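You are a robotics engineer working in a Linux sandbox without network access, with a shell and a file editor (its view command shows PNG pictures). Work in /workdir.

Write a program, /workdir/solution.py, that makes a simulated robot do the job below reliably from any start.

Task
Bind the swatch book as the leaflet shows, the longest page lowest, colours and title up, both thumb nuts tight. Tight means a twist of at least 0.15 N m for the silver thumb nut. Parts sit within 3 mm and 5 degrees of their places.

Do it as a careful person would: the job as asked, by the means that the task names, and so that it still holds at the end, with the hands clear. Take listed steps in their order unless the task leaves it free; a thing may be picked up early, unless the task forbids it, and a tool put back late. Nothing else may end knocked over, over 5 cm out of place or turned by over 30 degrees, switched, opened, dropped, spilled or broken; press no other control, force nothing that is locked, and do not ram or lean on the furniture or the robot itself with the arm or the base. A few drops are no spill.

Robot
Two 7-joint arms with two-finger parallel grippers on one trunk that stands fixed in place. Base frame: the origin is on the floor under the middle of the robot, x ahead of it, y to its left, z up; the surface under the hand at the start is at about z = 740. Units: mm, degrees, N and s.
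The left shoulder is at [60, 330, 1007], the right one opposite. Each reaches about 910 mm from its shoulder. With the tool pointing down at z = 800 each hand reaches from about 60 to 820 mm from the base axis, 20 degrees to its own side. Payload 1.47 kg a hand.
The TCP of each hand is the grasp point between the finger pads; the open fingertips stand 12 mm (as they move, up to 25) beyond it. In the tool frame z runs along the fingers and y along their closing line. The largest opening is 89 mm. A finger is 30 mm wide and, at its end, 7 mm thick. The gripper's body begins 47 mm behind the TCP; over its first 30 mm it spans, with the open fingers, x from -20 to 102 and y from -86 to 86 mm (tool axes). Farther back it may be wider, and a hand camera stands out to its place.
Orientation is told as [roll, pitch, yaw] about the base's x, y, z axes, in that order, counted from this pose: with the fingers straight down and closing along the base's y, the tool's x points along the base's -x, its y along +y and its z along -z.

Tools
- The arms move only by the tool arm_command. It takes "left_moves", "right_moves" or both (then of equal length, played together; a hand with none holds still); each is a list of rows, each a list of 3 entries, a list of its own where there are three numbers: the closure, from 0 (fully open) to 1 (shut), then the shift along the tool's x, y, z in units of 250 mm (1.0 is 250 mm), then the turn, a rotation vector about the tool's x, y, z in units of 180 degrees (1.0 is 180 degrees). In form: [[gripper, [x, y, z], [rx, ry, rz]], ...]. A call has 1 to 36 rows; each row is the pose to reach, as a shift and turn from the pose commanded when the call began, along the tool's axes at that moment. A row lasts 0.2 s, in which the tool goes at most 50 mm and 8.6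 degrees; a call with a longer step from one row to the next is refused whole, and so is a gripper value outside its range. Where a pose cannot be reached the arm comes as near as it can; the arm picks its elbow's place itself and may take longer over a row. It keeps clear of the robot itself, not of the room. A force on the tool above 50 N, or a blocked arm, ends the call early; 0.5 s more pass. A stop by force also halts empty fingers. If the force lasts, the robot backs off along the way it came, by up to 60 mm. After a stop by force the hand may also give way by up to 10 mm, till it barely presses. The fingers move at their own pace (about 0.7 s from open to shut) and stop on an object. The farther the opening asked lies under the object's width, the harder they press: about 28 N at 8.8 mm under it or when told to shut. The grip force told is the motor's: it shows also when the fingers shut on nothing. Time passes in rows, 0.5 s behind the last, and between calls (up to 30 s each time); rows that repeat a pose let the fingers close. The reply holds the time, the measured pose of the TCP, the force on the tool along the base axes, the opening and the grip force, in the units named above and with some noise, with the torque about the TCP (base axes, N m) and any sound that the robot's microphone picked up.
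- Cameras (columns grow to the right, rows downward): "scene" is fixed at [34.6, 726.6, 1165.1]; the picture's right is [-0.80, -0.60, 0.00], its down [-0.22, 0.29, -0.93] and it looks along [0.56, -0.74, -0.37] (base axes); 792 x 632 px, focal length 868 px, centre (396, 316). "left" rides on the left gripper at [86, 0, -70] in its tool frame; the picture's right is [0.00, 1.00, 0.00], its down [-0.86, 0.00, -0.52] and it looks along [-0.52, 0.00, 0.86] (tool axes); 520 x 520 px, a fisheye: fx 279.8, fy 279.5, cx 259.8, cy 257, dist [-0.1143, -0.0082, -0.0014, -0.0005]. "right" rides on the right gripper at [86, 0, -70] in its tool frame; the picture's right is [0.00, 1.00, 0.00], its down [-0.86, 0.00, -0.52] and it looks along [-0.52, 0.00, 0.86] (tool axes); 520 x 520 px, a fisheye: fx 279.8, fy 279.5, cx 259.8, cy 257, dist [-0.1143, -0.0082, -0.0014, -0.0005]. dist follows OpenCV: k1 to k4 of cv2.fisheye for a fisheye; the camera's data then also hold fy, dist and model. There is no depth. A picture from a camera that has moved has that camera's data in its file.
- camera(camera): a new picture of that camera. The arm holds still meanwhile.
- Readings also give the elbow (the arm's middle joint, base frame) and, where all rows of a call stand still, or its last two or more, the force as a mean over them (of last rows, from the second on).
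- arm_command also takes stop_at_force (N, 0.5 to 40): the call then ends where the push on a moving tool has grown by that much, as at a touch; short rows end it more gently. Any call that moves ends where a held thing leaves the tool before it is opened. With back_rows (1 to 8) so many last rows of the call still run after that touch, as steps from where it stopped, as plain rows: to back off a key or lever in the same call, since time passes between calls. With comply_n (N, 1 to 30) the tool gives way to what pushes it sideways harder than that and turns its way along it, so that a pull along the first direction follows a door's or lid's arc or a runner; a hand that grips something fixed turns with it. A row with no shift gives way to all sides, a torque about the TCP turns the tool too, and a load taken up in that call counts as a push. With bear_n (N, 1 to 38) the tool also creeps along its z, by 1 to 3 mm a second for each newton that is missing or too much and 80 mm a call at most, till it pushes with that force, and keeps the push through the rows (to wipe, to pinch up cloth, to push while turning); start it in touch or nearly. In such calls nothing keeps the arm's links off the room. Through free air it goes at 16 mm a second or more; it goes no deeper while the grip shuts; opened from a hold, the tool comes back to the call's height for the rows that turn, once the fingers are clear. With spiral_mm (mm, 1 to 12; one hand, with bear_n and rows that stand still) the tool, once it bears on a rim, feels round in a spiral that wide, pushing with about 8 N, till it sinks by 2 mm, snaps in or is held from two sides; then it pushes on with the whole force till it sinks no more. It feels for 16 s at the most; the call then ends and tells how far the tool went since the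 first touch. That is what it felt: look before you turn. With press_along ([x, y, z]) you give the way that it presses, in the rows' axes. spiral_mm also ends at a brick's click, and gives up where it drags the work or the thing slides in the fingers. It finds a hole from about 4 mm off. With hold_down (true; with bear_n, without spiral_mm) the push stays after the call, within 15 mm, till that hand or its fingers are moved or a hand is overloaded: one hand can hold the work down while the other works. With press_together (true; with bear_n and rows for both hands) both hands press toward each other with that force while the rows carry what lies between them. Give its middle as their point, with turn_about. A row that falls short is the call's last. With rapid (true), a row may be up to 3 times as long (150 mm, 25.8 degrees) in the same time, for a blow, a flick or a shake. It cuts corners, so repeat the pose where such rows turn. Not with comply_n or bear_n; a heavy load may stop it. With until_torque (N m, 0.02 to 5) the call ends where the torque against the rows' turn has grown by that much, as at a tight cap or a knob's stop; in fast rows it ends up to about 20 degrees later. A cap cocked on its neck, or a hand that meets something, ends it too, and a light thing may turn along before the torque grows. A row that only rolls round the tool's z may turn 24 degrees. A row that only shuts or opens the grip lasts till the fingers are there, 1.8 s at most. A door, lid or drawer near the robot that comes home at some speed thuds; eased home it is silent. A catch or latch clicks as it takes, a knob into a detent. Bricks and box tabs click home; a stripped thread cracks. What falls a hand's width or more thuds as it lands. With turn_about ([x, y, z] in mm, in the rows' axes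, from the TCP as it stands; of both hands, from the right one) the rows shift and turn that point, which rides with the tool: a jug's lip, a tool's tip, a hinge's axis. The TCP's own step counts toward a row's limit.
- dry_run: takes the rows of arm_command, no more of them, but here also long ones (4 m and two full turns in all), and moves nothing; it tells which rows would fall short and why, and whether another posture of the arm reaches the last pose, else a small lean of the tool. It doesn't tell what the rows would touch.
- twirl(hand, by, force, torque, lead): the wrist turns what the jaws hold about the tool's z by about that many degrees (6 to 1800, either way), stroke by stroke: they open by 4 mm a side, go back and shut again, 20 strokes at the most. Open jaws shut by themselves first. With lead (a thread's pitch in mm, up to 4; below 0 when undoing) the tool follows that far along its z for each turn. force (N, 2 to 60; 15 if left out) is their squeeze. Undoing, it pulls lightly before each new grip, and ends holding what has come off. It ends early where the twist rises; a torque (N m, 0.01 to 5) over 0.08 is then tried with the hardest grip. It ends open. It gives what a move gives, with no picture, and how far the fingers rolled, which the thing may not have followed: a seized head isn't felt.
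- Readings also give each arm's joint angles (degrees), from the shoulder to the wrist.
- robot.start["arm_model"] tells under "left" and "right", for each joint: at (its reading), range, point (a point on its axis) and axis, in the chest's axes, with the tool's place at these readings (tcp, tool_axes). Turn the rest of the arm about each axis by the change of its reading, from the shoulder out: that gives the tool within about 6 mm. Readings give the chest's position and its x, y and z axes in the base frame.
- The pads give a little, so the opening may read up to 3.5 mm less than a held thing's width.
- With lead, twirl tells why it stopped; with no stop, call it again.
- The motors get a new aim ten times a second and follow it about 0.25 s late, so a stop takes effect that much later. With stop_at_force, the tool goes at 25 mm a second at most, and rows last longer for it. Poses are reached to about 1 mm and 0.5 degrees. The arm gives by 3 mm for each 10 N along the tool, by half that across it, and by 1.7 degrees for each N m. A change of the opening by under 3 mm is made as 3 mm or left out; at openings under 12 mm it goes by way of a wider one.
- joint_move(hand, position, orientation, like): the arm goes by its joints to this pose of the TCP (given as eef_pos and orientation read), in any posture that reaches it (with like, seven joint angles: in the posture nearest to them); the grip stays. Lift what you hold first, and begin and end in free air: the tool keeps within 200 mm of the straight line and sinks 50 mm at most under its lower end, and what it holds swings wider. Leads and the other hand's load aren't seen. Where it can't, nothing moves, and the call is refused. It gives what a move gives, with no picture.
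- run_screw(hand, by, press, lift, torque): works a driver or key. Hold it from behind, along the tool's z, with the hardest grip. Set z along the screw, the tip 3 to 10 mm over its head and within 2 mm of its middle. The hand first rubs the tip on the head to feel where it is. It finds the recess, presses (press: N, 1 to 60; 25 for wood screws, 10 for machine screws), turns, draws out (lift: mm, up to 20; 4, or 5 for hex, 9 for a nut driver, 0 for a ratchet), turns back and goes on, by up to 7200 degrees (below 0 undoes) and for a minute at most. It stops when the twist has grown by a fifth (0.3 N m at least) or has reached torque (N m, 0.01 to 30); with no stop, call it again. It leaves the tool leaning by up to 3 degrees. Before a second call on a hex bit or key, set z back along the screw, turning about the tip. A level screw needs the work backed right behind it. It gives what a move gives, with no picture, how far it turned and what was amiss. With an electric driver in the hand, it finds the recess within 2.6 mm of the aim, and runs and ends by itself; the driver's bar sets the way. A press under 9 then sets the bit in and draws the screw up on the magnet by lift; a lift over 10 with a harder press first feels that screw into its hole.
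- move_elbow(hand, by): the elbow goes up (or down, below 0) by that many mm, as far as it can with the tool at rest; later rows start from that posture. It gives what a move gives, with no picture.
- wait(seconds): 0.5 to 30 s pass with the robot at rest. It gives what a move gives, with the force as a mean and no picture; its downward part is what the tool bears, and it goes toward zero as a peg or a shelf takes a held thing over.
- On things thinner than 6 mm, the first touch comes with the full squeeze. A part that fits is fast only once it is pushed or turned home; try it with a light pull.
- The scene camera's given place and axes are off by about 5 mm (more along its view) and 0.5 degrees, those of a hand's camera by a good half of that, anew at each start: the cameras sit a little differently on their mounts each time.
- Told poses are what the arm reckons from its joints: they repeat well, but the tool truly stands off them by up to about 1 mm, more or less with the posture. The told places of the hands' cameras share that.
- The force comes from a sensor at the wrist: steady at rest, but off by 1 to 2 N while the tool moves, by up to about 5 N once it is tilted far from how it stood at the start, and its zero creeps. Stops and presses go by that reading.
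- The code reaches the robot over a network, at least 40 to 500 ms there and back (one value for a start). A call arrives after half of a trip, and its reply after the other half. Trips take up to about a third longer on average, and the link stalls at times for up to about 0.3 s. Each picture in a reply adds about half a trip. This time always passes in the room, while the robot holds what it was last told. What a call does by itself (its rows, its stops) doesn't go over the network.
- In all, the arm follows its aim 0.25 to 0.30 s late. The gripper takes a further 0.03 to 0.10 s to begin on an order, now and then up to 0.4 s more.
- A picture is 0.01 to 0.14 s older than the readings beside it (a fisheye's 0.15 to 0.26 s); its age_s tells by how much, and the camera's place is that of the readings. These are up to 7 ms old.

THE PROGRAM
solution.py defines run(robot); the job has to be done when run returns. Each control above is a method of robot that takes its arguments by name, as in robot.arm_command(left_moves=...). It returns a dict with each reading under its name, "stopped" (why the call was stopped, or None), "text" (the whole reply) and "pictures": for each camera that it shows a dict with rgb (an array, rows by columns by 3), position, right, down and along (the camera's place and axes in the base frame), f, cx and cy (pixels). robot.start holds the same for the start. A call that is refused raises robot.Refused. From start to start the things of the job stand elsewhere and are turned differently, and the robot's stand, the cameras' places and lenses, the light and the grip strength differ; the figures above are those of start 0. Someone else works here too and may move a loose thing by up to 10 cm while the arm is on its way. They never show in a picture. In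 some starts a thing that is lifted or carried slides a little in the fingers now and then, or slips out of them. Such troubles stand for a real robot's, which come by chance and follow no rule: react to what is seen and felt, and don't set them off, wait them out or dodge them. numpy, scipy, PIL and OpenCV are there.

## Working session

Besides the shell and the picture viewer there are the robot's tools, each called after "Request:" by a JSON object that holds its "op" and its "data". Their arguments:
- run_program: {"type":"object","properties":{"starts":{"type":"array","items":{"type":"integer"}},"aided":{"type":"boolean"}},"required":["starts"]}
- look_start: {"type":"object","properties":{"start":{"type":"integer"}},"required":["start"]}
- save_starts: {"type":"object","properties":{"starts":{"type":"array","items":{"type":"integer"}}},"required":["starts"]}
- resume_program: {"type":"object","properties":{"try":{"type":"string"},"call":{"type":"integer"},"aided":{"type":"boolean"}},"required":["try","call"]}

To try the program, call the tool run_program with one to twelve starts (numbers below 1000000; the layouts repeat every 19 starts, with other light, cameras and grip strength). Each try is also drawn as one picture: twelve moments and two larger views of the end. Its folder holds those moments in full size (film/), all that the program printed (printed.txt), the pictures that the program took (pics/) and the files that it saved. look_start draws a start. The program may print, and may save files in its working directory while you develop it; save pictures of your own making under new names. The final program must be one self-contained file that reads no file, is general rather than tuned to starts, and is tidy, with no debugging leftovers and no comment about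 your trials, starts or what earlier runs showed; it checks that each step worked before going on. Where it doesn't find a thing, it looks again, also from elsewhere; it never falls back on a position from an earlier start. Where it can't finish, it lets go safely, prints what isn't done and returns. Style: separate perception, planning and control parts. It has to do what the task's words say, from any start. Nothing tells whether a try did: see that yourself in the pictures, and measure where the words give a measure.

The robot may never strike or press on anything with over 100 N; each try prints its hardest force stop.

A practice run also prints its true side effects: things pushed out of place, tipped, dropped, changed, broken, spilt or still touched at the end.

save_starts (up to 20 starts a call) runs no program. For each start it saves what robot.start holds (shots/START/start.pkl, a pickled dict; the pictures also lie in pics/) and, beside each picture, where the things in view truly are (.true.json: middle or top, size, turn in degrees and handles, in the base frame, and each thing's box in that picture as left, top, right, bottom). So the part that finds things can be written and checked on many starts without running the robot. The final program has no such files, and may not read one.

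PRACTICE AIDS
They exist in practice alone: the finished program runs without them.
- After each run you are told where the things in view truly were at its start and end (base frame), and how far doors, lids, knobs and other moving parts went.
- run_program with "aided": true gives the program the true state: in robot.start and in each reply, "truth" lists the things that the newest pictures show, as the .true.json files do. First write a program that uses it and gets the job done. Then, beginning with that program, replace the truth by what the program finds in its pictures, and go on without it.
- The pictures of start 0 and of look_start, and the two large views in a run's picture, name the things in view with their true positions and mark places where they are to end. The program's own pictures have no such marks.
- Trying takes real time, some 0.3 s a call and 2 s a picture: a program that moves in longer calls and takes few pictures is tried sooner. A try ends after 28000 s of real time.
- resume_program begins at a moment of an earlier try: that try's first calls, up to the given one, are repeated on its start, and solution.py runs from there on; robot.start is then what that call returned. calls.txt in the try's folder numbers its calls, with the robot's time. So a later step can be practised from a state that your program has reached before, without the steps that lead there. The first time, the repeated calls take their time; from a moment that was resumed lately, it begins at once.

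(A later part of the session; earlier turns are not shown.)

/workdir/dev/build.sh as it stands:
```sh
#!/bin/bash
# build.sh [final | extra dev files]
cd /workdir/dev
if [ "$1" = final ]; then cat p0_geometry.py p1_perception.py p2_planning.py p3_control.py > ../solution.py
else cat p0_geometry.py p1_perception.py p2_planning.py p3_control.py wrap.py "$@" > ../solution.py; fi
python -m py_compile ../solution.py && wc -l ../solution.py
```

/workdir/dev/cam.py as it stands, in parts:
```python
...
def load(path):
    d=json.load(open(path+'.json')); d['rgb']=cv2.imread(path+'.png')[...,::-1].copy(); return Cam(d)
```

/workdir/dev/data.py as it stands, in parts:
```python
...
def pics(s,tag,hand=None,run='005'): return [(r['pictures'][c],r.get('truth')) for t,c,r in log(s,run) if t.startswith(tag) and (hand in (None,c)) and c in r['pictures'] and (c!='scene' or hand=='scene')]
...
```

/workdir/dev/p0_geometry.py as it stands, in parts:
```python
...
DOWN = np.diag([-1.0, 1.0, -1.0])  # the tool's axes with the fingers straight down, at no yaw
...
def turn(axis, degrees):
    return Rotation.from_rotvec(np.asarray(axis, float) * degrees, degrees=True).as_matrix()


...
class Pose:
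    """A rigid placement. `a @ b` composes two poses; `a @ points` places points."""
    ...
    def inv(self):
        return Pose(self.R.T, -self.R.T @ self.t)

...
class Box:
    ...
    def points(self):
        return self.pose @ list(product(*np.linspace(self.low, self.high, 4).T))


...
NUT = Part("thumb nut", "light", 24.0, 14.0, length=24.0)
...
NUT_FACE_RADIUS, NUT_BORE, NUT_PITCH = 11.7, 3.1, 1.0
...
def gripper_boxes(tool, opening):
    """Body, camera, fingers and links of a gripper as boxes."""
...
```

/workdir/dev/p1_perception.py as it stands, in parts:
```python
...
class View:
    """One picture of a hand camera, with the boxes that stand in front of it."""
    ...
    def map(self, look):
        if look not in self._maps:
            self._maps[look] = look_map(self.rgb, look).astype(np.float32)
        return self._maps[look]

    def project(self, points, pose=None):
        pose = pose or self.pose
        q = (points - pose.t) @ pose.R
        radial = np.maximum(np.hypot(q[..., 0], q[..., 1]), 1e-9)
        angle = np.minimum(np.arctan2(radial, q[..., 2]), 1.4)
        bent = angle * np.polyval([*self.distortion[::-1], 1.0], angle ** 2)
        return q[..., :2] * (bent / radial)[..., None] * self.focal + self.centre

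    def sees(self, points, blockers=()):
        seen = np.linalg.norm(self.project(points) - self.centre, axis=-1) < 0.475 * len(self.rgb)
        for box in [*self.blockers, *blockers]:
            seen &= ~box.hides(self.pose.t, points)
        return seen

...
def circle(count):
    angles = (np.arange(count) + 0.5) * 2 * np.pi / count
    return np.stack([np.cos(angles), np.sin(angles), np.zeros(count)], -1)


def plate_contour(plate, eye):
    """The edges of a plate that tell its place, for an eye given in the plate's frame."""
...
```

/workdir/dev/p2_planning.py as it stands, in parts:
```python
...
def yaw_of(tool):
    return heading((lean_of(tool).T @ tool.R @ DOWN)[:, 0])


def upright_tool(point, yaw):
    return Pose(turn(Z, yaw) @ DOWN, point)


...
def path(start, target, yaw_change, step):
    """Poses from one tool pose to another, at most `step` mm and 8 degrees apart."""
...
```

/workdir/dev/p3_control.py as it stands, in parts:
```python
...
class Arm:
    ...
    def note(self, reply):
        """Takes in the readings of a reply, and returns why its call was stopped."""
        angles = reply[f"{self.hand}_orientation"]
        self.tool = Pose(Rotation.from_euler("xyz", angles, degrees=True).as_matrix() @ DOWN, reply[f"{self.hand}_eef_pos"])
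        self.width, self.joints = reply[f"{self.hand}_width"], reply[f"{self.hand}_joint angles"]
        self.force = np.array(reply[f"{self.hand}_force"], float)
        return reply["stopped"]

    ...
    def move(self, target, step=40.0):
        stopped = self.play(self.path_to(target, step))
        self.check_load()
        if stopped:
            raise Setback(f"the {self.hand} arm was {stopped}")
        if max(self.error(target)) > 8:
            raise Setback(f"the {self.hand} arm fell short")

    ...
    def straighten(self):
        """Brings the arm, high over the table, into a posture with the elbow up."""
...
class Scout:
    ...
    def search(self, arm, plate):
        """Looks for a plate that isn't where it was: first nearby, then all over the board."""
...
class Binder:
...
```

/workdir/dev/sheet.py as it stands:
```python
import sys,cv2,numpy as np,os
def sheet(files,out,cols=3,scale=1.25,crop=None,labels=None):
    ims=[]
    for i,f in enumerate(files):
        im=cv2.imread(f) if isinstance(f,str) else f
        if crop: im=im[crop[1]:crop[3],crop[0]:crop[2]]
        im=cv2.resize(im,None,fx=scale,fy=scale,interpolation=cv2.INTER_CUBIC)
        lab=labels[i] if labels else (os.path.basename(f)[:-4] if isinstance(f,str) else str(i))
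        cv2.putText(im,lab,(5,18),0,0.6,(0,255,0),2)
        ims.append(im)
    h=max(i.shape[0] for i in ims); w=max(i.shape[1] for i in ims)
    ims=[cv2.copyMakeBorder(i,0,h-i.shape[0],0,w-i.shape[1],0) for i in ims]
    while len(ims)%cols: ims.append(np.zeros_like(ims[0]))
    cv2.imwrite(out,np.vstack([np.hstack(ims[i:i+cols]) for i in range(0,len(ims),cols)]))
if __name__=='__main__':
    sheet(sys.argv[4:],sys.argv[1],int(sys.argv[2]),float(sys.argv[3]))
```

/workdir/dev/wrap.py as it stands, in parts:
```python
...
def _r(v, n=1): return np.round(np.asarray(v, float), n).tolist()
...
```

```bash
cd /workdir/runs/006_start0; grep -E "^   =|SAY|STOP|REFUSED" log.txt | sed 's/ rpy.* F / F /; s/ doubt \[[^]]*\]//' | cut -c1-190 | head -90
```

```text
   = search_board<survey [576.0, 66.0, 748.0] yaw -82.5 tilt 0.0 0.6s
   = search_plate<survey book back [583.3, 66.6, 757.3] yaw -82.5 tilt 0.5 out 1.00 marks 1.00 n 178 0.5s
   = search_plate<survey blue page [619.5, 273.9, 763.7] yaw -80.5 tilt 0.4 out 1.00 marks 1.00 n 200 0.8s
   = search_plate<survey teal page [516.7, -139.3, 768.1] yaw -85.9 tilt 0.7 out 1.00 marks 0.94 n 192 0.9s
   = search_plate<survey orange page [606.3, -127.9, 768.5] yaw -82.0 tilt 2.4 out 1.00 marks 0.97 n 184 0.9s
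   = search_plate<survey pink page [529.2, 262.2, 761.7] yaw -84.9 tilt 1.2 out 1.00 marks 1.00 n 176 0.9s
   = search_plate<survey cover None 1.3s
   = search_plate<survey cover [676.7, -118.6, 769.3] yaw -84.0 tilt 0.5 out 0.90 marks 1.00 n 248 1.9s
   = nut_candidates<survey [(1.02, [670.0, 301.0]), (0.93, [391.0, 170.0])] 0.2s
   = best_plate_fit<locate pink page [523.2, 257.1, 765.7] yaw -84.5 tilt 0.8 out 1.00 marks 0.91 n 176 0.1s
   = fit_camera_mount<calibrate [-0.9, 1.3, 6.2] [-0.6, 0.2, 0.17] [523.1, 262.6, 761.8] yaw -84.5 tilt 0.2 0.99 0.2s
   = best_plate_fit<locate teal page [511.5, -137.8, 770.5] yaw -85.6 tilt 0.2 out 1.00 marks 0.81 n 192 0.1s
   = fit_camera_mount<calibrate [0.2, -0.9, 9.2] [-0.25, 0.16, 0.25] [512.6, -142.3, 762.5] yaw -85.7 tilt 0.2 0.98 0.3s
   = best_plate_fit<locate book back [575.5, 67.9, 753.3] yaw -82.6 tilt 0.2 out 0.99 marks 0.99 n 178 0.1s
   = fit_plate<locate_book book back [575.6, 67.9, 753.3] yaw -82.5 tilt 0.1 out 0.99 marks 0.99 n 178 moved [0.0, 0.0, -0.0] 0.0s
   = best_plate_fit<locate book back [576.3, 67.8, 754.6] yaw -82.7 tilt 0.1 out 0.99 marks 0.99 n 178 0.1s
   = fit_plate<locate_book book back [576.3, 67.8, 754.6] yaw -82.7 tilt 0.1 out 0.98 marks 0.98 n 178 moved [0.0, 0.0, 0.0] 0.0s
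   = best_plate_fit<locate blue page [612.0, 274.7, 761.6] yaw -80.5 tilt 0.5 out 1.00 marks 0.84 n 200 0.1s
   = fit_plate<fit_load blue page [601.6, 83.3, 796.3] yaw -83.2 tilt 0.3 out 0.96 marks 0.91 n 170 moved [0.9, -0.3, 0.1] 0.0s
   = fit_plate<sight_load book back [575.8, 68.0, 753.4] yaw -82.5 tilt 0.0 out 1.00 marks 1.00 n 152 moved [-0.5, 0.2, 0.1] 0.0s
#102 t160.5 l 7 feel<thread pos [578.4, 70.1, 775.6] F [-0.2, 0.5, 0.3] J [165, -49, -129, 98, -45, 54, -28] {'stop_at_force': 3.0} STOP stopped in row 5 (left hand): the force on the tool c
   = best_plate_fit<locate blue page [579.1, 68.8, 756.6] yaw -82.8 tilt 0.4 out 0.98 marks 0.62 n 200 0.1s
   = fit_plate<locate_book book back [575.8, 68.0, 753.9] yaw -82.7 tilt 0.1 out 1.00 marks 1.00 n 151 moved [0.7, -0.3, 0.3] 0.0s
   = best_plate_fit<locate teal page [512.6, -142.3, 762.7] yaw -85.7 tilt 0.1 out 1.00 marks 0.78 n 192 0.1s
   = fit_plate<fit_load teal page [603.2, 59.5, 797.8] yaw -82.9 tilt 2.1 out 1.00 marks 0.81 n 161 moved [0.3, 0.1, -0.2] 0.0s
   = fit_plate<sight_load book back [576.2, 68.0, 754.6] yaw -82.8 tilt 0.0 out 1.00 marks 1.00 n 162 moved [0.4, 0.0, 0.0] 0.0s
#139 t208.1 r 4 feel<thread pos [584.3, 69.6, 779.2] F [-0.2, 0.0, 0.7] J [56, 56, -31, 70, 29, 63, -75] {'stop_at_force': 3.0} STOP stopped in row 3 (right hand): the force on the tool chan
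   = best_plate_fit<locate teal page [583.9, 69.1, 760.2] yaw -82.8 tilt 1.0 out 0.98 marks 0.62 n 192 0.1s
   = fit_plate<locate_book book back [576.2, 67.9, 754.5] yaw -82.8 tilt 0.1 out 0.88 marks 0.88 n 154 moved [0.2, -0.2, 0.4] 0.0s
   = best_plate_fit<locate orange page [601.4, -129.9, 763.4] yaw -81.8 tilt 1.2 out 1.00 marks 0.97 n 184 0.1s
   = fit_plate<fit_load orange page [604.1, 58.8, 796.9] yaw -83.6 tilt 0.8 out 1.00 marks 0.91 n 153 moved [0.5, -0.1, -0.7] 0.0s
   = fit_plate<sight_load book back [576.1, 67.9, 754.6] yaw -82.8 tilt 0.0 out 0.97 marks 0.97 n 116 moved [-0.1, 0.0, -0.0] 0.0s
#171 t249.0 r 20 feel<thread pos [588.5, 69.7, 783.7] F [-0.1, 0.4, 0.8] J [56, 55, -30, 71, 28, 61, -74] {'stop_at_force': 3.0} STOP stopped in row 20 (right hand): the force on the tool ch
   = best_plate_fit<locate orange page [588.8, 69.2, 763.8] yaw -83.1 tilt 0.2 out 1.00 marks 0.50 n 184 0.1s
   = fit_plate<locate_book book back [576.3, 67.4, 754.7] yaw -82.9 tilt 0.0 out 1.00 marks 1.00 n 91 moved [-0.5, -0.3, -0.1] 0.0s
   = best_plate_fit<locate pink page [523.1, 262.6, 761.7] yaw -84.5 tilt 0.2 out 1.00 marks 0.97 n 176 0.1s
   = fit_plate<fit_load pink page [600.8, 83.6, 798.1] yaw -82.9 tilt 0.9 out 1.00 marks 0.84 n 143 moved [0.2, 0.4, -0.1] 0.0s
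   = fit_plate<sight_load book back [575.4, 67.3, 753.1] yaw -82.7 tilt 0.0 out 0.96 marks 0.96 n 120 moved [-0.9, -0.1, -0.2] 0.0s
#207 t296.8 l 19 feel<thread pos [591.0, 69.4, 787.1] F [-0.1, 0.7, 0.4] J [164, -51, -126, 94, -46, 59, -29] {'stop_at_force': 3.0} STOP stopped in row 17 (left hand): the force on the tool
   = best_plate_fit<locate pink page [591.4, 69.2, 766.1] yaw -82.9 tilt 0.6 out 1.00 marks 0.72 n 176 0.1s
   = fit_plate<locate_book book back [575.2, 67.5, 753.5] yaw -82.9 tilt 0.3 out 1.00 marks 1.00 n 151 moved [-0.5, 0.4, -0.5] 0.0s
   = best_plate_fit<locate cover [680.7, -119.5, 763.7] yaw -83.8 tilt 0.8 out 0.65 marks 1.00 n 248 0.2s
   = fit_plate<fit_load cover [602.1, 60.9, 799.5] yaw -83.1 tilt 7.0 out 0.52 marks 1.00 n 214 moved [-0.4, 2.1, 1.9] 0.1s
   = fit_plate<sight_load book back [575.6, 67.3, 754.6] yaw -83.0 tilt 0.0 out 1.00 marks 1.00 n 122 moved [0.5, -0.2, -0.1] 0.0s
#239 t341.8 r 20 feel<put_down<lay_aside<thread pos [678.9, -121.8, 785.0] F [-0.3, 0.5, 1.1] J [47, 50, -37, 85, 34, 48, -96] {'stop_at_force': 3.5} STOP stopped in row 13 (right hand): the
   = best_plate_fit<locate cover [681.6, -121.6, 763.9] yaw -84.3 tilt 0.9 out 0.65 marks 1.00 n 248 0.2s
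   = fit_plate<fit_load cover [603.2, 58.8, 797.9] yaw -83.6 tilt 0.4 out 0.61 marks 1.00 n 214 moved [0.1, 0.1, -0.3] 0.1s
   = fit_plate<sight_load book back [575.6, 67.3, 754.6] yaw -82.9 tilt 0.0 out 0.98 marks 0.98 n 125 moved [-0.0, -0.0, -0.1] 0.0s
#271 t381.7 r 17 feel<thread pos [595.9, 69.6, 791.0] F [-0.1, 0.1, 0.7] J [56, 56, -32, 69, 30, 63, -75] {'stop_at_force': 3.0} STOP stopped in row 17 (right hand): the force on the tool ch
   = best_plate_fit<locate cover [596.0, 70.7, 772.6] yaw -82.4 tilt 7.3 out 0.45 marks 1.00 n 248 0.2s
   = fit_plate<locate_book book back [578.0, 67.7, 759.2] yaw -82.9 tilt 0.1 out 0.58 marks 0.58 n 153 moved [3.6, -0.4, -0.1] 0.0s
SAY To thread the cover: the cover doesn't lie on the stack
   = best_plate_fit<locate cover [595.6, 68.8, 770.2] yaw -82.1 tilt 2.0 out 0.36 marks 1.00 n 248 0.2s
   = fit_plate<fit_load cover [600.0, 76.0, 801.8] yaw -83.7 tilt 12.9 out 0.46 marks 0.83 n 213 moved [1.2, -5.6, 5.0] 0.1s
   = fit_plate<sight_load book back [575.5, 66.6, 753.3] yaw -82.2 tilt 0.0 out 1.00 marks 1.00 n 118 moved [-0.2, -0.7, 0.0] 0.0s
#307 t428.9 l 20 feel<put_down<lay_aside<thread pos [525.9, 264.6, 790.1] F [-0.7, 0.6, 0.9] J [8, 13, 0, 137, -20, 19, -56] {'stop_at_force': 3.5} STOP stopped in row 9 (left hand): the for
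   = best_plate_fit<locate cover [531.3, 267.5, 763.4] yaw -83.2 tilt 0.7 out 0.67 marks 1.00 n 248 0.2s
   = fit_plate<fit_load cover [600.0, 77.0, 803.0] yaw -82.8 tilt 14.4 out 0.50 marks 0.83 n 213 moved [0.8, -5.1, 5.3] 0.1s
   = fit_plate<sight_load book back [575.3, 66.5, 753.3] yaw -82.2 tilt 0.0 out 1.00 marks 1.00 n 118 moved [-0.2, -0.2, -0.0] 0.0s
#335 t464.2 l 20 feel<put_down<lay_aside<thread pos [528.1, 270.9, 787.7] F [-0.7, 0.1, 0.7] J [8, 13, -1, 138, -24, 17, -52] {'stop_at_force': 3.5} STOP stopped in row 8 (left hand): the fo
   = best_plate_fit<locate cover [532.9, 273.0, 763.6] yaw -81.3 tilt 2.5 out 0.69 marks 1.00 n 248 0.2s
   = fit_plate<fit_load cover [601.0, 77.9, 799.6] yaw -82.8 tilt 12.9 out 0.53 marks 0.92 n 213 moved [0.6, -4.1, 1.9] 0.1s
   = fit_plate<sight_load book back [575.2, 66.4, 753.3] yaw -82.2 tilt 0.0 out 0.98 marks 0.98 n 122 moved [-0.1, -0.0, -0.0] 0.0s
#363 t499.6 l 20 feel<put_down<lay_aside<thread pos [529.2, 275.9, 790.3] F [-0.6, 0.3, 0.8] J [7, 13, 0, 137, -19, 18, -55] {'stop_at_force': 3.5} STOP stopped in row 9 (left hand): the for
   = best_plate_fit<locate cover [534.7, 278.3, 763.4] yaw -80.1 tilt 0.8 out 0.71 marks 1.00 n 248 0.2s
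   = fit_plate<fit_load cover [599.6, 77.8, 801.8] yaw -82.5 tilt 12.5 out 0.44 marks 0.92 n 213 moved [0.8, -3.7, 3.8] 0.1s
   = fit_plate<sight_load book back [575.6, 66.4, 753.3] yaw -82.2 tilt 0.0 out 1.00 marks 1.00 n 119 moved [0.4, -0.0, -0.0] 0.0s
#391 t535.9 l 20 feel<put_down<lay_aside<thread pos [531.2, 280.4, 786.9] F [-0.7, 0.3, 1.2] J [6, 13, 0, 137, -20, 18, -54] {'stop_at_force': 3.5} STOP stopped in row 11 (left hand): the fo
   = best_plate_fit<locate cover None 0.2s
   = search_plate<search cover [550.3, 285.5, 753.7] yaw -82.3 tilt 1.5 out 0.80 marks 1.00 n 248 1.4s
   = best_plate_fit<locate cover [548.9, 285.5, 752.3] yaw -82.4 tilt 1.1 out 0.82 marks 1.00 n 248 0.2s
#410 t561.7 l 17 feel<take<pick<thread pos [551.1, 267.9, 771.8] F [0.0, 0.2, 0.4] J [1, 22, 5, 122, -4, 34, -72] {'stop_at_force': 3.5} STOP stopped in row 17 (left hand): the force on the 
   = fit_plate<fit_load cover [598.9, 75.3, 804.9] yaw -84.5 tilt 22.6 out 0.55 marks 0.00 n 230 moved [-0.1, -6.9, 9.5] 0.1s
SAY To thread the cover: the cover can't be made out in the fingers
#425 t582.3 l 20 feel<put_down<lay_aside<recover pos [552.4, 267.7, 773.5] F [0.2, 0.0, 0.0] J [0, 22, 7, 123, -6, 33, -70] {'stop_at_force': 3.5} STOP stopped in row 16 (left hand): the for
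   = best_plate_fit<locate cover None 0.2s
   = search_plate<search cover [545.3, 347.8, 754.6] yaw -83.6 tilt 1.6 out 0.96 marks 1.00 n 248 1.4s
   = best_plate_fit<locate cover [543.6, 348.9, 752.5] yaw -84.0 tilt 0.8 out 0.86 marks 1.00 n 248 0.2s
#449 t618.8 l 16 feel<take<pick<thread pos [543.4, 349.0, 772.0] F [-0.2, 0.1, 0.4] J [-7, 21, 5, 125, -3, 33, -83] {'stop_at_force': 3.5} STOP stopped in row 16 (left hand): the force on th
   = fit_plate<fit_load cover [601.2, 77.5, 799.7] yaw -82.4 tilt 13.6 out 0.57 marks 0.92 n 212 moved [1.1, -4.2, 4.2] 0.1s
   = fit_plate<sight_load book back [575.5, 66.6, 753.3] yaw -82.1 tilt 0.0 out 0.91 marks 0.91 n 120 moved [-0.1, 0.2, -0.0] 0.0s
#464 t639.1 l 20 feel<put_down<lay_aside<thread pos [540.0, 351.9, 779.8] F [0.3, 0.2, -0.2] J [-4, 15, 1, 137, -18, 14, -69] {'stop_at_force': 3.5} STOP stopped in row 8 (left hand): the fo
SAY Not done: thread the cover; tighten the left thumb nut; tighten the right thumb nut; put the book back in its place
```

View /workdir/runs/006_start0/film.png

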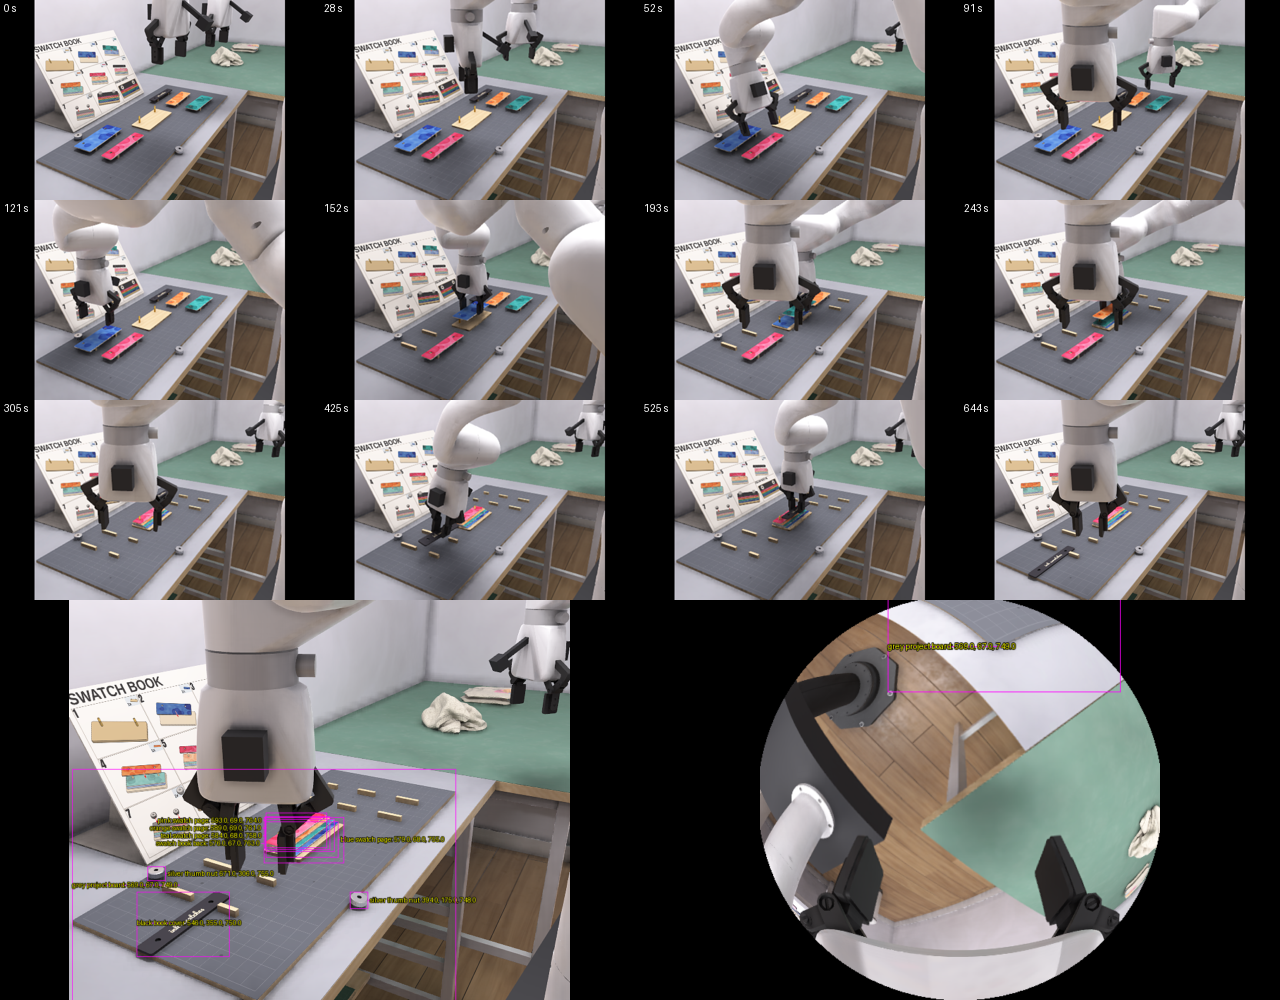

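```bash
cd /workdir; cat > dev/rp.py <<'E'
import sys; sys.path.insert(0,'/workdir/dev')
exec(''.join(open(f'/workdir/dev/{f}.py').read() for f in ('p0_geometry','p1_perception','p2_planning','p3_control')))
from sheet import sheet
import pickle,time,re,glob
np.set_printoptions(precision=2,suppress=True,linewidth=170)
def bgr(x): return np.ascontiguousarray(x[...,::-1])
def p6(p): return np.r_[p.t,Rotation.from_matrix(p.R).as_rotvec(degrees=True)]
class Run:
    def __init__(s,name):
        s.dir=glob.glob(f'/workdir/runs/{name}*')[0]; s.pics=pickle.load(open(s.dir+'/pics.pkl','rb')); s.lines=open(s.dir+'/log.txt').read().split('\n')
        s.corr={'left':Pose(),'right':Pose()}; s.state={}; s.after={}; last={}; h=None; k=None
        for l in s.lines:
            m=re.match(r'#\d+ t\S+ ([lr]) .* pos (\[.*?\]) rpy (\[.*?\]) w (\S+)',l)
            if m: last[m[1]]=(Pose(Rotation.from_euler('xyz',eval(m[3]),degrees=True).as_matrix()@DOWN,eval(m[2])),float(m[4]))
            m=re.match(r'#\d+ PIC (\d+) (\w+)',l)
            if m: h=m[2]; k=int(m[1]); s.state[k]=last.get(h[0]); s.after[k]=[]
            if l.startswith('   =') and k is not None: s.after[k].append(l)
            m=re.match(r'   = fit_camera_mount<\w+ (\[.*?\]) (\[.*?\])',l)
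            if m: s.corr[h]=Pose(turn(np.array(eval(m[2])),1.0),eval(m[1]))
    def view(s,k):
        n,h,who,p,T=s.pics[k]; return View(p,s.corr[h],gripper_boxes(*s.state[k]))
    def where(s,text): return [k for k in s.after if any(text in l for l in s.after[k])]
    def pose(s,k,text):
        l=[l for l in s.after[k] if text in l][0]; m=re.search(r'(\[.*?\]) yaw (\S+)',l); return Pose(turn(Z,float(m[2])),eval(m[1]))
    def img(s,k): return bgr(s.pics[k][3]['rgb'])
def draw(im,view,pts,col=(0,255,0),k=1):
    for q in view.project(pts): cv2.circle(im,(int((q[0]+.5)*k*16-8),int((q[1]+.5)*k*16-8)),12,col,-1,16,4)
def overlay(view,part,pose,k=2,crop=None):
    im=cv2.resize(bgr(view.rgb.astype(np.uint8)),None,fx=k,fy=k,interpolation=cv2.INTER_CUBIC)
    if part is NUT: pts=pose@np.vstack([circle(24)*NUT_FACE_RADIUS,circle(10)*NUT_BORE])
    else: pts=pose@plate_contour(part,pose.inv()@view.pose.t).points[::2]
    seen=view.sees(pts); draw(im,view,pts[seen],(0,255,0),k); draw(im,view,pts[~seen],(0,0,255),k)
    if crop: c=view.project(pose.t)*k; im=cv2.getRectSubPix(im,(crop[0]*k,crop[1]*k),tuple(map(float,c)))
    return im
E
cat > dev/t1.py <<'E'
exec(open('/workdir/dev/rp.py').read())
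r=Run('006'); ims=[]
ks=r.where('fit_load cover')[:4:3]+r.where('fit_load cover')[1:2]+r.where('best_plate_fit<locate cover')[2:3]
for k in ks:
    v=r.view(k); im=cv2.resize(r.img(k)[60:460,140:380],None,fx=1.6,fy=1.6,interpolation=cv2.INTER_CUBIC); ims.append((255*(im/255.)**0.6).astype(np.uint8))
sheet(ims,'/workdir/v/a.png',4,1,labels=[str(k) for k in ks])
E
python dev/t1.py; grep -E "^#[0-9]+ t[0-9.]+ l " runs/006_start0/log.txt | head -40 | sed 's/ w .* J / J /' | cut -c1-170
```

```text
#1 t3.1 l joint_move straighten<prepare pos [510.1, 230.2, 966.7] rpy [0.1, -0.2, 137.2] J [16, -1, -3, 118, 0, 63, -30]   
#3 t7.9 l 4 move<travel<look_from<overviews<survey<prepare pos [595.0, 180.3, 978.0] rpy [0.0, 0.0, 164.5] J [18, 16, -3, 94, 1, 69, 0]   
#4 t8.9 l 1 look<look_from<overviews<survey<prepare pos [594.8, 180.4, 978.5] rpy [0.0, 0.0, 164.4] J [18, 16, -3, 94, 1, 69, 0]   
#9 t22.1 l 16 move<travel<look_from<overviews<survey<prepare pos [463.5, 224.5, 946.9] rpy [-0.3, -0.1, 48.9] J [15, -8, 0, 130, 0, 58, -116]   
#10 t23.1 l 1 look<look_from<overviews<survey<prepare pos [463.5, 224.4, 948.2] rpy [-0.3, -0.1, 48.9] J [15, -9, 0, 130, 0, 58, -116]   
#16 t36.4 l 7 move<travel<look_from<locate<calibrate<prepare pos [529.7, 262.7, 821.4] rpy [-0.1, -0.1, 95.1] J [11, 13, -3, 126, 1, 40, -77]   
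#17 t37.4 l 1 look<look_from<locate<calibrate<prepare pos [528.9, 262.3, 820.7] rpy [-0.1, -0.1, 95.1] J [11, 13, -3, 126, 1, 40, -77]   
#19 t39.2 l 3 move<travel<look_from<calibrate<prepare pos [523.6, 257.8, 915.5] rpy [0.2, -0.1, 101.3] J [12, 3, -3, 121, 0, 55, -70]   
#20 t40.1 l 1 look<look_from<calibrate<prepare pos [523.7, 257.3, 915.9] rpy [0.2, -0.1, 101.2] J [12, 3, -3, 121, 0, 55, -70]   
#22 t43.0 l 9 move<travel<look_from<calibrate<prepare pos [523.4, 256.4, 830.4] rpy [0.0, 0.0, 35.8] J [8, 11, 1, 127, 0, 41, -135]   
#23 t44.0 l 1 look<look_from<calibrate<prepare pos [523.2, 256.6, 830.4] rpy [0.0, 0.0, 35.9] J [8, 11, 1, 127, 0, 41, -134]   
#25 t47.1 l 10 move<travel<look_from<calibrate<prepare pos [519.3, 279.1, 821.8] rpy [0.0, 22.2, 101.1] J [0, 10, 0, 132, 36, 39, -108]   
#26 t48.0 l 1 look<look_from<calibrate<prepare pos [519.8, 279.4, 821.7] rpy [0.0, 22.1, 100.9] J [0, 10, 0, 131, 36, 39, -108]   
#28 t51.4 l 11 move<travel<look_from<calibrate<prepare pos [541.1, 254.5, 812.2] rpy [0.0, -22.1, 171.4] J [22, 32, -16, 98, 8, 72, -5]   
#29 t52.3 l 1 look<look_from<calibrate<prepare pos [541.2, 254.4, 812.4] rpy [0.0, -22.1, 171.2] J [22, 32, -16, 98, 8, 72, -5]   
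#31 t55.3 l 9 move<travel<look_from<calibrate<prepare pos [523.0, 257.1, 830.4] rpy [0.1, 0.1, -129.0] J [35, 12, -27, 127, 8, 41, 53]   
#32 t56.2 l 1 look<look_from<calibrate<prepare pos [523.2, 257.1, 830.5] rpy [0.1, 0.1, -129.1] J [35, 12, -27, 127, 8, 41, 53]   
#34 t59.0 l 8 move<travel<look_from<calibrate<prepare pos [523.2, 256.5, 815.1] rpy [0.0, 0.0, -68.6] J [44, 16, -36, 127, 14, 40, 109]   
#35 t59.9 l 1 look<look_from<calibrate<prepare pos [523.0, 256.6, 815.2] rpy [0.0, 0.0, -68.7] J [44, 16, -36, 127, 14, 40, 109]   
#37 t65.4 l 20 move<park<engage<calibrate<prepare pos [381.6, 381.6, 921.3] rpy [-0.1, -0.1, 144.8] J [39, -35, -44, 147, -27, 62, -21]   
#38 t66.8 l 3 move<park<engage<calibrate<prepare pos [360.1, 400.1, 936.6] rpy [-0.2, 0.2, 123.1] J [39, -45, -46, 148, -32, 69, -41]   
#63 t104.6 l 10 move<travel<look_from<locate<locate_book<fetch_book pos [583.1, 67.6, 816.2] rpy [0.2, -0.2, 97.5] J [59, 39, -40, 97, 30, 54, -74]   
#64 t105.5 l 1 look<look_from<locate<locate_book<fetch_book pos [582.7, 67.6, 816.9] rpy [0.1, 0.1, 97.5] J [59, 39, -40, 97, 30, 54, -74]   
#66 t109.2 l 11 move<park<engage<locate<locate_book<fetch_book pos [360.2, 399.6, 938.0] rpy [0.1, -0.3, 123.4] J [41, -45, -47, 147, -33, 71, -39]   
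#71 t121.4 l 7 move<travel<look_from<locate<thread pos [619.4, 272.1, 824.7] rpy [-0.1, -0.1, 99.5] J [140, -41, -125, 102, -39, 57, -49]   
#72 t122.4 l 1 move<travel<look_from<locate<thread pos [619.6, 274.1, 823.6] rpy [0.1, 0.1, 99.2] J [140, -41, -125, 102, -39, 57, -50]   
#73 t123.4 l 1 look<look_from<locate<thread pos [619.4, 274.3, 823.4] rpy [0.1, 0.1, 99.2] J [140, -41, -125, 102, -39, 57, -50]   
#75 t125.1 l 1 set_jaws<take<pick<thread pos [619.4, 274.3, 823.4] rpy [0.1, 0.1, 99.2] J [140, -41, -125, 102, -39, 57, -50]   
#76 t126.0 l 1 move<travel<take<pick<thread pos [611.9, 274.7, 809.2] rpy [0.1, 0.1, 99.2] J [140, -41, -126, 105, -40, 55, -48]   
#77 t127.2 l 2 move<travel<take<pick<thread pos [612.0, 274.2, 798.0] rpy [0.1, 0.1, 99.7] J [140, -42, -127, 105, -41, 54, -47]   
#78 t128.1 l 1 move<settle<take<pick<thread pos [611.7, 274.3, 798.0] rpy [-0.3, -0.2, 99.7] J [140, -42, -127, 105, -42, 53, -47]   
#79 t129.1 l 1 move<settle<take<pick<thread pos [612.6, 276.2, 798.4] rpy [0.1, 0.1, 99.2] J [140, -42, -127, 105, -42, 54, -48]   
#80 t130.0 l 1 move<settle<take<pick<thread pos [610.9, 274.2, 798.3] rpy [0.1, 0.1, 99.7] J [140, -42, -127, 105, -42, 53, -47]   
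#81 t131.0 l 1 move<settle<take<pick<thread pos [612.4, 274.7, 798.5] rpy [-0.3, -0.2, 99.2] J [140, -42, -127, 105, -42, 53, -47]   
#82 t135.3 l 18 feel<take<pick<thread pos [611.8, 274.6, 772.4] rpy [0.2, 0.2, 99.4] J [141, -45, -128, 105, -44, 51, -46] {'stop_at_force': 3.5}  
#83 t136.3 l 1 move<settle<take<pick<thread pos [611.8, 274.1, 776.0] rpy [-0.2, -0.1, 99.9] J [142, -44, -130, 105, -43, 51, -46]   
#84 t137.2 l 1 move<settle<take<pick<thread pos [612.9, 275.8, 776.5] rpy [0.2, 0.2, 99.4] J [142, -44, -129, 105, -43, 51, -47]   
#85 t138.2 l 1 move<settle<take<pick<thread pos [611.5, 274.0, 776.0] rpy [-0.2, -0.1, 99.4] J [142, -44, -129, 105, -43, 51, -46]   
#86 t139.1 l 1 move<settle<take<pick<thread pos [612.0, 275.7, 777.4] rpy [-0.2, -0.1, 99.4] J [142, -44, -129, 105, -43, 51, -47]   
#87 t140.3 l 1 set_jaws<take<pick<thread pos [612.2, 275.7, 777.7] rpy [0.2, 0.2, 99.4] J [141, -44, -129, 105, -43, 51, -47]   
```

View /workdir/v/a.png

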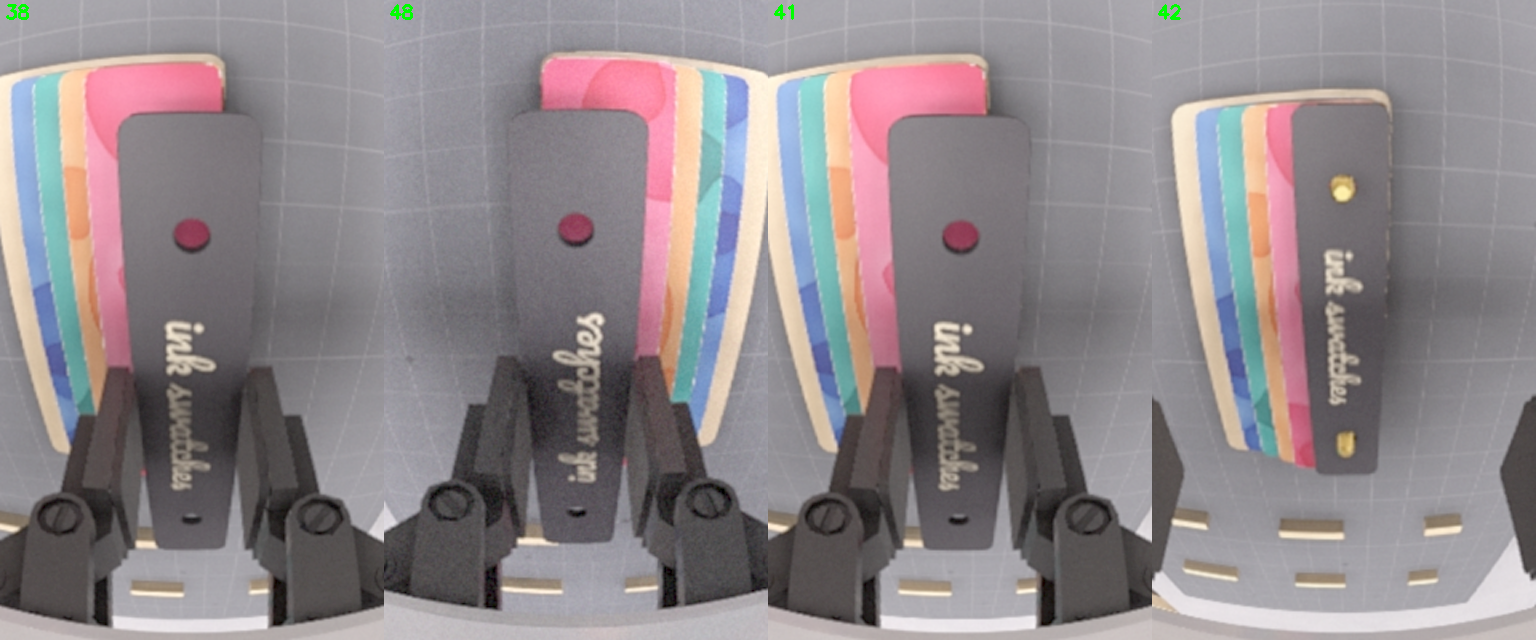

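```bash
cd /workdir; cat > dev/x_step.py <<'E'
def _test(robot):
    b=Binder(robot); arm=b.arms[1]; arm.straighten(); out=[]
    cmd=upright_tool((590,40,830),-83); arm.move(cmd)
    def rel(d,yaw=0,n=1,tag=''):
        nonlocal cmd
        d=np.array(d,float); loc=cmd.R.T@d
        rows=[[0,(loc*k/n/250).tolist(),[0,0,-yaw*k/n/180]] for k in range(1,n+1)]
        arm.note(robot.arm_command(right_moves=rows)); cmd=Pose(turn(Z,yaw)@cmd.R,cmd.t+d)
        out.append((tag,cmd.t.copy(),yaw_of(cmd),arm.tool.t.copy(),Rotation.from_matrix(arm.tool.R@cmd.R.T).as_rotvec(degrees=True),arm.joints))
    rel((0,0,0),tag='0'); rel((0,0,0),tag='0')
    for ax in (0,1):
        for sg,n in ((1,8),(-1,10)):
            for k in range(n): rel(np.eye(3)[ax]*0.3*sg,tag='xy'[ax]+'+-'[sg<0])
    for k in range(3):
        rel((0,0,12),n=2,tag='up'); rel((0,0,-12),n=8,tag='down')
    for k in range(8): rel((0,0,-1.5),tag='z-')
    with open('step.txt','w') as f:
        for tag,c,y,t,r,j in out: f.write(f"{tag} cmd {_r(c-[590,40,830])} err {_r(t-c)} {_r(r)} J {j}\n")
E
dev/build.sh x_step.py
```

```text
1467 ../solution.py
```

Request:
{"op": "run_program", "data": {"starts": [0], "aided": true}}

```text
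start 0: the program ran to its end; ended at 60 s after 54 calls; force stops 0; side effects: none; picture: runs/007_start0/film.png
truly, at the start (base frame, mm): blue swatch page middle [612.0, 275.0, 760.0], turned -80.0 degrees; teal swatch page middle [512.0, -142.0, 760.0], turned -85.0 degrees; orange swatch page middle [601.0, -130.0, 760.0], turned -81.0 degrees; pink swatch page middle [523.0, 263.0, 760.0], turned -84.0 degrees; black book cover middle [680.0, -119.0, 761.0], turned -83.0 degrees; silver thumb nut middle [671.0, 306.0, 755.0], turned -129.0 degrees; silver thumb nut middle [395.0, 175.0, 748.0], turned 153.0 degrees; swatch book back middle [576.0, 68.0, 763.0], turned -82.0 degrees; grey project board middle [569.0, 67.0, 749.0], turned -82.0 degrees
truly, at the end (base frame, mm): blue swatch page middle [612.0, 275.0, 760.0], turned -80.0 degrees; teal swatch page middle [512.0, -142.0, 760.0], turned -85.0 degrees; orange swatch page middle [601.0, -130.0, 760.0], turned -81.0 degrees; pink swatch page middle [523.0, 263.0, 760.0], turned -84.0 degrees; black book cover middle [680.0, -119.0, 761.0], turned -83.0 degrees; silver thumb nut middle [671.0, 306.0, 755.0], turned -129.0 degrees; silver thumb nut middle [395.0, 175.0, 748.0], turned 153.0 degrees; swatch book back middle [576.0, 68.0, 763.0], turned -82.0 degrees; grey project board middle [569.0, 67.0, 749.0], turned -82.0 degrees; swatch book leaflet middle [848.0, 92.0, 873.0], turned -82.0 degrees
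 [54 calls, 60.2 s]
```

```bash
cd /workdir; cat runs/007_start0/step.txt
```

```text
0 cmd [0.0, 0.0, 0.0] err [-0.9, 0.6, 0.5] [0.1, 0.2, 0.2] J [31.0, 42.8, 5.6, 78.3, -4.2, 59.3, -59.9]
0 cmd [0.0, 0.0, 0.0] err [-0.9, 0.6, 0.5] [0.1, 0.2, 0.2] J [31.0, 42.8, 5.6, 78.2, -4.2, 59.3, -59.9]
x+ cmd [0.3, 0.0, 0.0] err [-1.2, 0.6, 0.5] [0.1, 0.2, 0.2] J [31.0, 42.8, 5.6, 78.2, -4.2, 59.3, -59.9]
x+ cmd [0.6, 0.0, 0.0] err [-1.5, 0.6, 0.5] [0.1, 0.2, 0.2] J [31.0, 42.8, 5.6, 78.2, -4.2, 59.3, -59.9]
x+ cmd [0.9, 0.0, 0.0] err [-1.0, 1.3, 0.5] [0.1, 0.2, 0.2] J [31.0, 43.0, 5.6, 77.8, -4.2, 59.5, -59.9]
x+ cmd [1.2, 0.0, 0.0] err [-1.4, 1.2, 0.5] [0.1, 0.2, 0.2] J [31.0, 43.0, 5.6, 77.9, -4.2, 59.5, -59.9]
x+ cmd [1.5, 0.0, 0.0] err [-1.0, 0.5, 0.3] [0.1, 0.2, 0.2] J [30.9, 43.0, 5.6, 77.8, -4.2, 59.5, -60.0]
x+ cmd [1.8, 0.0, 0.0] err [-1.4, 0.6, 0.3] [0.1, 0.2, 0.2] J [31.0, 43.0, 5.6, 77.8, -4.2, 59.5, -60.0]
x+ cmd [2.1, 0.0, 0.0] err [-0.7, 1.1, 0.5] [0.1, 0.3, 0.2] J [31.0, 43.3, 5.6, 77.4, -4.2, 59.7, -60.0]
x+ cmd [2.4, 0.0, 0.0] err [-1.0, 1.0, 0.5] [0.1, 0.2, 0.2] J [31.0, 43.2, 5.6, 77.5, -4.2, 59.7, -60.0]
x- cmd [2.1, 0.0, 0.0] err [-0.7, 1.0, 0.5] [0.1, 0.2, 0.2] J [31.0, 43.2, 5.6, 77.5, -4.2, 59.7, -60.0]
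x- cmd [1.8, 0.0, 0.0] err [-0.4, 1.1, 0.5] [0.1, 0.2, 0.2] J [31.0, 43.2, 5.6, 77.5, -4.2, 59.7, -60.0]
x- cmd [1.5, 0.0, 0.0] err [-1.0, 0.4, 0.4] [0.1, 0.2, 0.2] J [30.9, 43.0, 5.6, 77.9, -4.2, 59.5, -60.0]
x- cmd [1.2, 0.0, 0.0] err [-0.8, 0.5, 0.4] [0.1, 0.2, 0.2] J [31.0, 43.0, 5.6, 77.8, -4.2, 59.5, -60.0]
x- cmd [0.9, 0.0, 0.0] err [-0.5, 0.5, 0.4] [0.1, 0.2, 0.2] J [31.0, 43.0, 5.6, 77.8, -4.2, 59.5, -60.0]
x- cmd [0.6, 0.0, 0.0] err [-1.7, 0.8, 0.1] [0.1, 0.2, 0.2] J [31.0, 42.8, 5.6, 78.3, -4.2, 59.3, -59.9]
x- cmd [0.3, 0.0, 0.0] err [-1.4, 0.8, 0.2] [0.1, 0.2, 0.2] J [31.0, 42.8, 5.6, 78.2, -4.2, 59.3, -59.9]
x- cmd [0.0, 0.0, 0.0] err [-1.1, 0.8, 0.2] [0.1, 0.2, 0.2] J [31.0, 42.8, 5.6, 78.2, -4.2, 59.3, -59.9]
x- cmd [-0.3, 0.0, 0.0] err [-0.8, 0.8, 0.2] [0.1, 0.2, 0.2] J [31.0, 42.8, 5.6, 78.2, -4.2, 59.3, -59.9]
x- cmd [-0.6, 0.0, 0.0] err [-1.0, 0.4, 0.3] [0.1, 0.2, 0.2] J [31.0, 42.6, 5.6, 78.6, -4.2, 59.2, -59.9]
y+ cmd [-0.6, 0.3, 0.0] err [-0.9, 0.2, 0.0] [0.1, 0.2, 0.2] J [31.0, 42.7, 5.6, 78.5, -4.2, 59.2, -59.9]
y+ cmd [-0.6, 0.6, 0.0] err [-1.6, 0.8, 0.3] [0.1, 0.2, 0.2] J [31.1, 42.7, 5.6, 78.5, -4.2, 59.2, -59.8]
y+ cmd [-0.6, 0.9, 0.0] err [-1.6, 0.4, 0.3] [0.1, 0.2, 0.2] J [31.1, 42.7, 5.6, 78.5, -4.2, 59.2, -59.8]
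y+ cmd [-0.6, 1.2, 0.0] err [-1.6, 0.1, 0.3] [0.1, 0.2, 0.2] J [31.1, 42.7, 5.6, 78.5, -4.2, 59.2, -59.8]
y+ cmd [-0.6, 1.5, 0.0] err [-0.7, 0.4, 0.1] [0.1, 0.2, 0.2] J [31.1, 42.9, 5.6, 78.1, -4.3, 59.4, -59.8]
y+ cmd [-0.6, 1.8, 0.0] err [-1.3, 1.0, 0.0] [0.1, 0.2, 0.2] J [31.2, 42.9, 5.6, 78.1, -4.3, 59.4, -59.7]
y+ cmd [-0.6, 2.1, 0.0] err [-1.3, 0.6, 0.0] [0.1, 0.2, 0.2] J [31.2, 42.9, 5.6, 78.1, -4.3, 59.4, -59.7]
y+ cmd [-0.6, 2.4, 0.0] err [-1.3, 0.3, 0.0] [0.1, 0.2, 0.2] J [31.2, 42.9, 5.6, 78.1, -4.3, 59.4, -59.7]
y- cmd [-0.6, 2.1, 0.0] err [-1.3, 0.6, 0.0] [0.1, 0.2, 0.2] J [31.2, 42.9, 5.6, 78.1, -4.3, 59.4, -59.7]
y- cmd [-0.6, 1.8, 0.0] err [-1.3, 0.9, 0.0] [0.1, 0.2, 0.2] J [31.2, 42.9, 5.6, 78.1, -4.3, 59.4, -59.7]
y- cmd [-0.6, 1.5, 0.0] err [-1.3, 1.2, 0.0] [0.1, 0.2, 0.2] J [31.2, 42.9, 5.6, 78.1, -4.3, 59.4, -59.7]
y- cmd [-0.6, 1.2, 0.0] err [-0.6, 0.7, 0.1] [0.1, 0.2, 0.2] J [31.1, 42.9, 5.6, 78.1, -4.3, 59.4, -59.8]
y- cmd [-0.6, 0.9, 0.0] err [-1.5, 0.4, 0.1] [0.1, 0.2, 0.2] J [31.1, 42.7, 5.6, 78.5, -4.3, 59.2, -59.8]
y- cmd [-0.6, 0.6, 0.0] err [-1.5, 0.7, 0.1] [0.1, 0.2, 0.2] J [31.1, 42.7, 5.6, 78.5, -4.3, 59.2, -59.8]
y- cmd [-0.6, 0.3, 0.0] err [-1.5, 1.0, 0.1] [0.1, 0.2, 0.2] J [31.1, 42.7, 5.6, 78.5, -4.3, 59.2, -59.8]
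y- cmd [-0.6, 0.0, 0.0] err [-0.8, 0.5, 0.1] [0.1, 0.2, 0.2] J [31.0, 42.7, 5.6, 78.5, -4.3, 59.2, -59.9]
y- cmd [-0.6, -0.3, 0.0] err [-0.8, 0.8, 0.1] [0.1, 0.2, 0.2] J [31.0, 42.7, 5.6, 78.5, -4.3, 59.2, -59.9]
y- cmd [-0.6, -0.6, 0.0] err [-0.8, 1.1, 0.1] [0.1, 0.2, 0.2] J [31.0, 42.7, 5.6, 78.5, -4.3, 59.2, -59.9]
up cmd [-0.6, -0.6, 12.0] err [-0.9, 1.1, 0.4] [0.1, 0.2, 0.2] J [30.9, 41.8, 5.8, 78.0, -4.2, 60.6, -59.9]
down cmd [-0.6, -0.6, 0.0] err [-1.2, 0.9, -0.1] [0.1, 0.2, 0.2] J [30.9, 42.7, 5.8, 78.5, -4.3, 59.2, -59.8]
up cmd [-0.6, -0.6, 12.0] err [-0.9, 1.2, 0.1] [0.1, 0.2, 0.2] J [30.8, 41.8, 5.9, 78.0, -4.3, 60.6, -59.9]
down cmd [-0.6, -0.6, 0.0] err [-0.7, 0.4, 0.0] [0.1, 0.2, 0.2] J [30.8, 42.7, 5.9, 78.5, -4.4, 59.2, -59.8]
up cmd [-0.6, -0.6, 12.0] err [-0.9, 0.2, 0.0] [0.1, 0.2, 0.2] J [30.7, 41.7, 6.0, 78.1, -4.4, 60.6, -59.9]
down cmd [-0.6, -0.6, 0.0] err [-0.9, 0.4, -0.2] [0.1, 0.2, 0.2] J [30.7, 42.6, 6.0, 78.6, -4.5, 59.1, -59.8]
z- cmd [-0.6, -0.6, -1.5] err [-1.1, 0.3, 0.1] [0.1, 0.2, 0.2] J [30.7, 42.7, 6.0, 78.7, -4.5, 59.0, -59.8]
z- cmd [-0.6, -0.6, -3.0] err [-1.1, 0.4, -0.5] [-0.0, 0.3, 0.2] J [30.7, 42.9, 6.0, 78.8, -4.5, 58.8, -59.8]
z- cmd [-0.6, -0.6, -4.5] err [-1.2, 0.6, -0.1] [0.1, 0.2, 0.2] J [30.7, 42.9, 6.0, 78.8, -4.6, 58.6, -59.7]
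z- cmd [-0.6, -0.6, -6.0] err [-1.1, 0.3, 0.2] [0.1, 0.2, 0.2] J [30.7, 43.0, 6.0, 78.9, -4.6, 58.5, -59.7]
z- cmd [-0.6, -0.6, -7.5] err [-1.1, 0.3, -0.1] [0.1, 0.2, 0.2] J [30.7, 43.2, 6.0, 79.0, -4.6, 58.3, -59.7]
z- cmd [-0.6, -0.6, -9.0] err [-1.3, 0.3, 0.3] [0.1, 0.2, 0.2] J [30.7, 43.2, 6.0, 79.1, -4.6, 58.1, -59.7]
z- cmd [-0.6, -0.6, -10.5] err [-1.5, 0.5, -0.3] [0.1, 0.2, 0.2] J [30.7, 43.4, 6.0, 79.2, -4.6, 57.9, -59.7]
z- cmd [-0.6, -0.6, -12.0] err [-1.1, 0.4, 0.4] [0.1, 0.2, 0.2] J [30.7, 43.5, 6.0, 79.2, -4.6, 57.7, -59.7]
```

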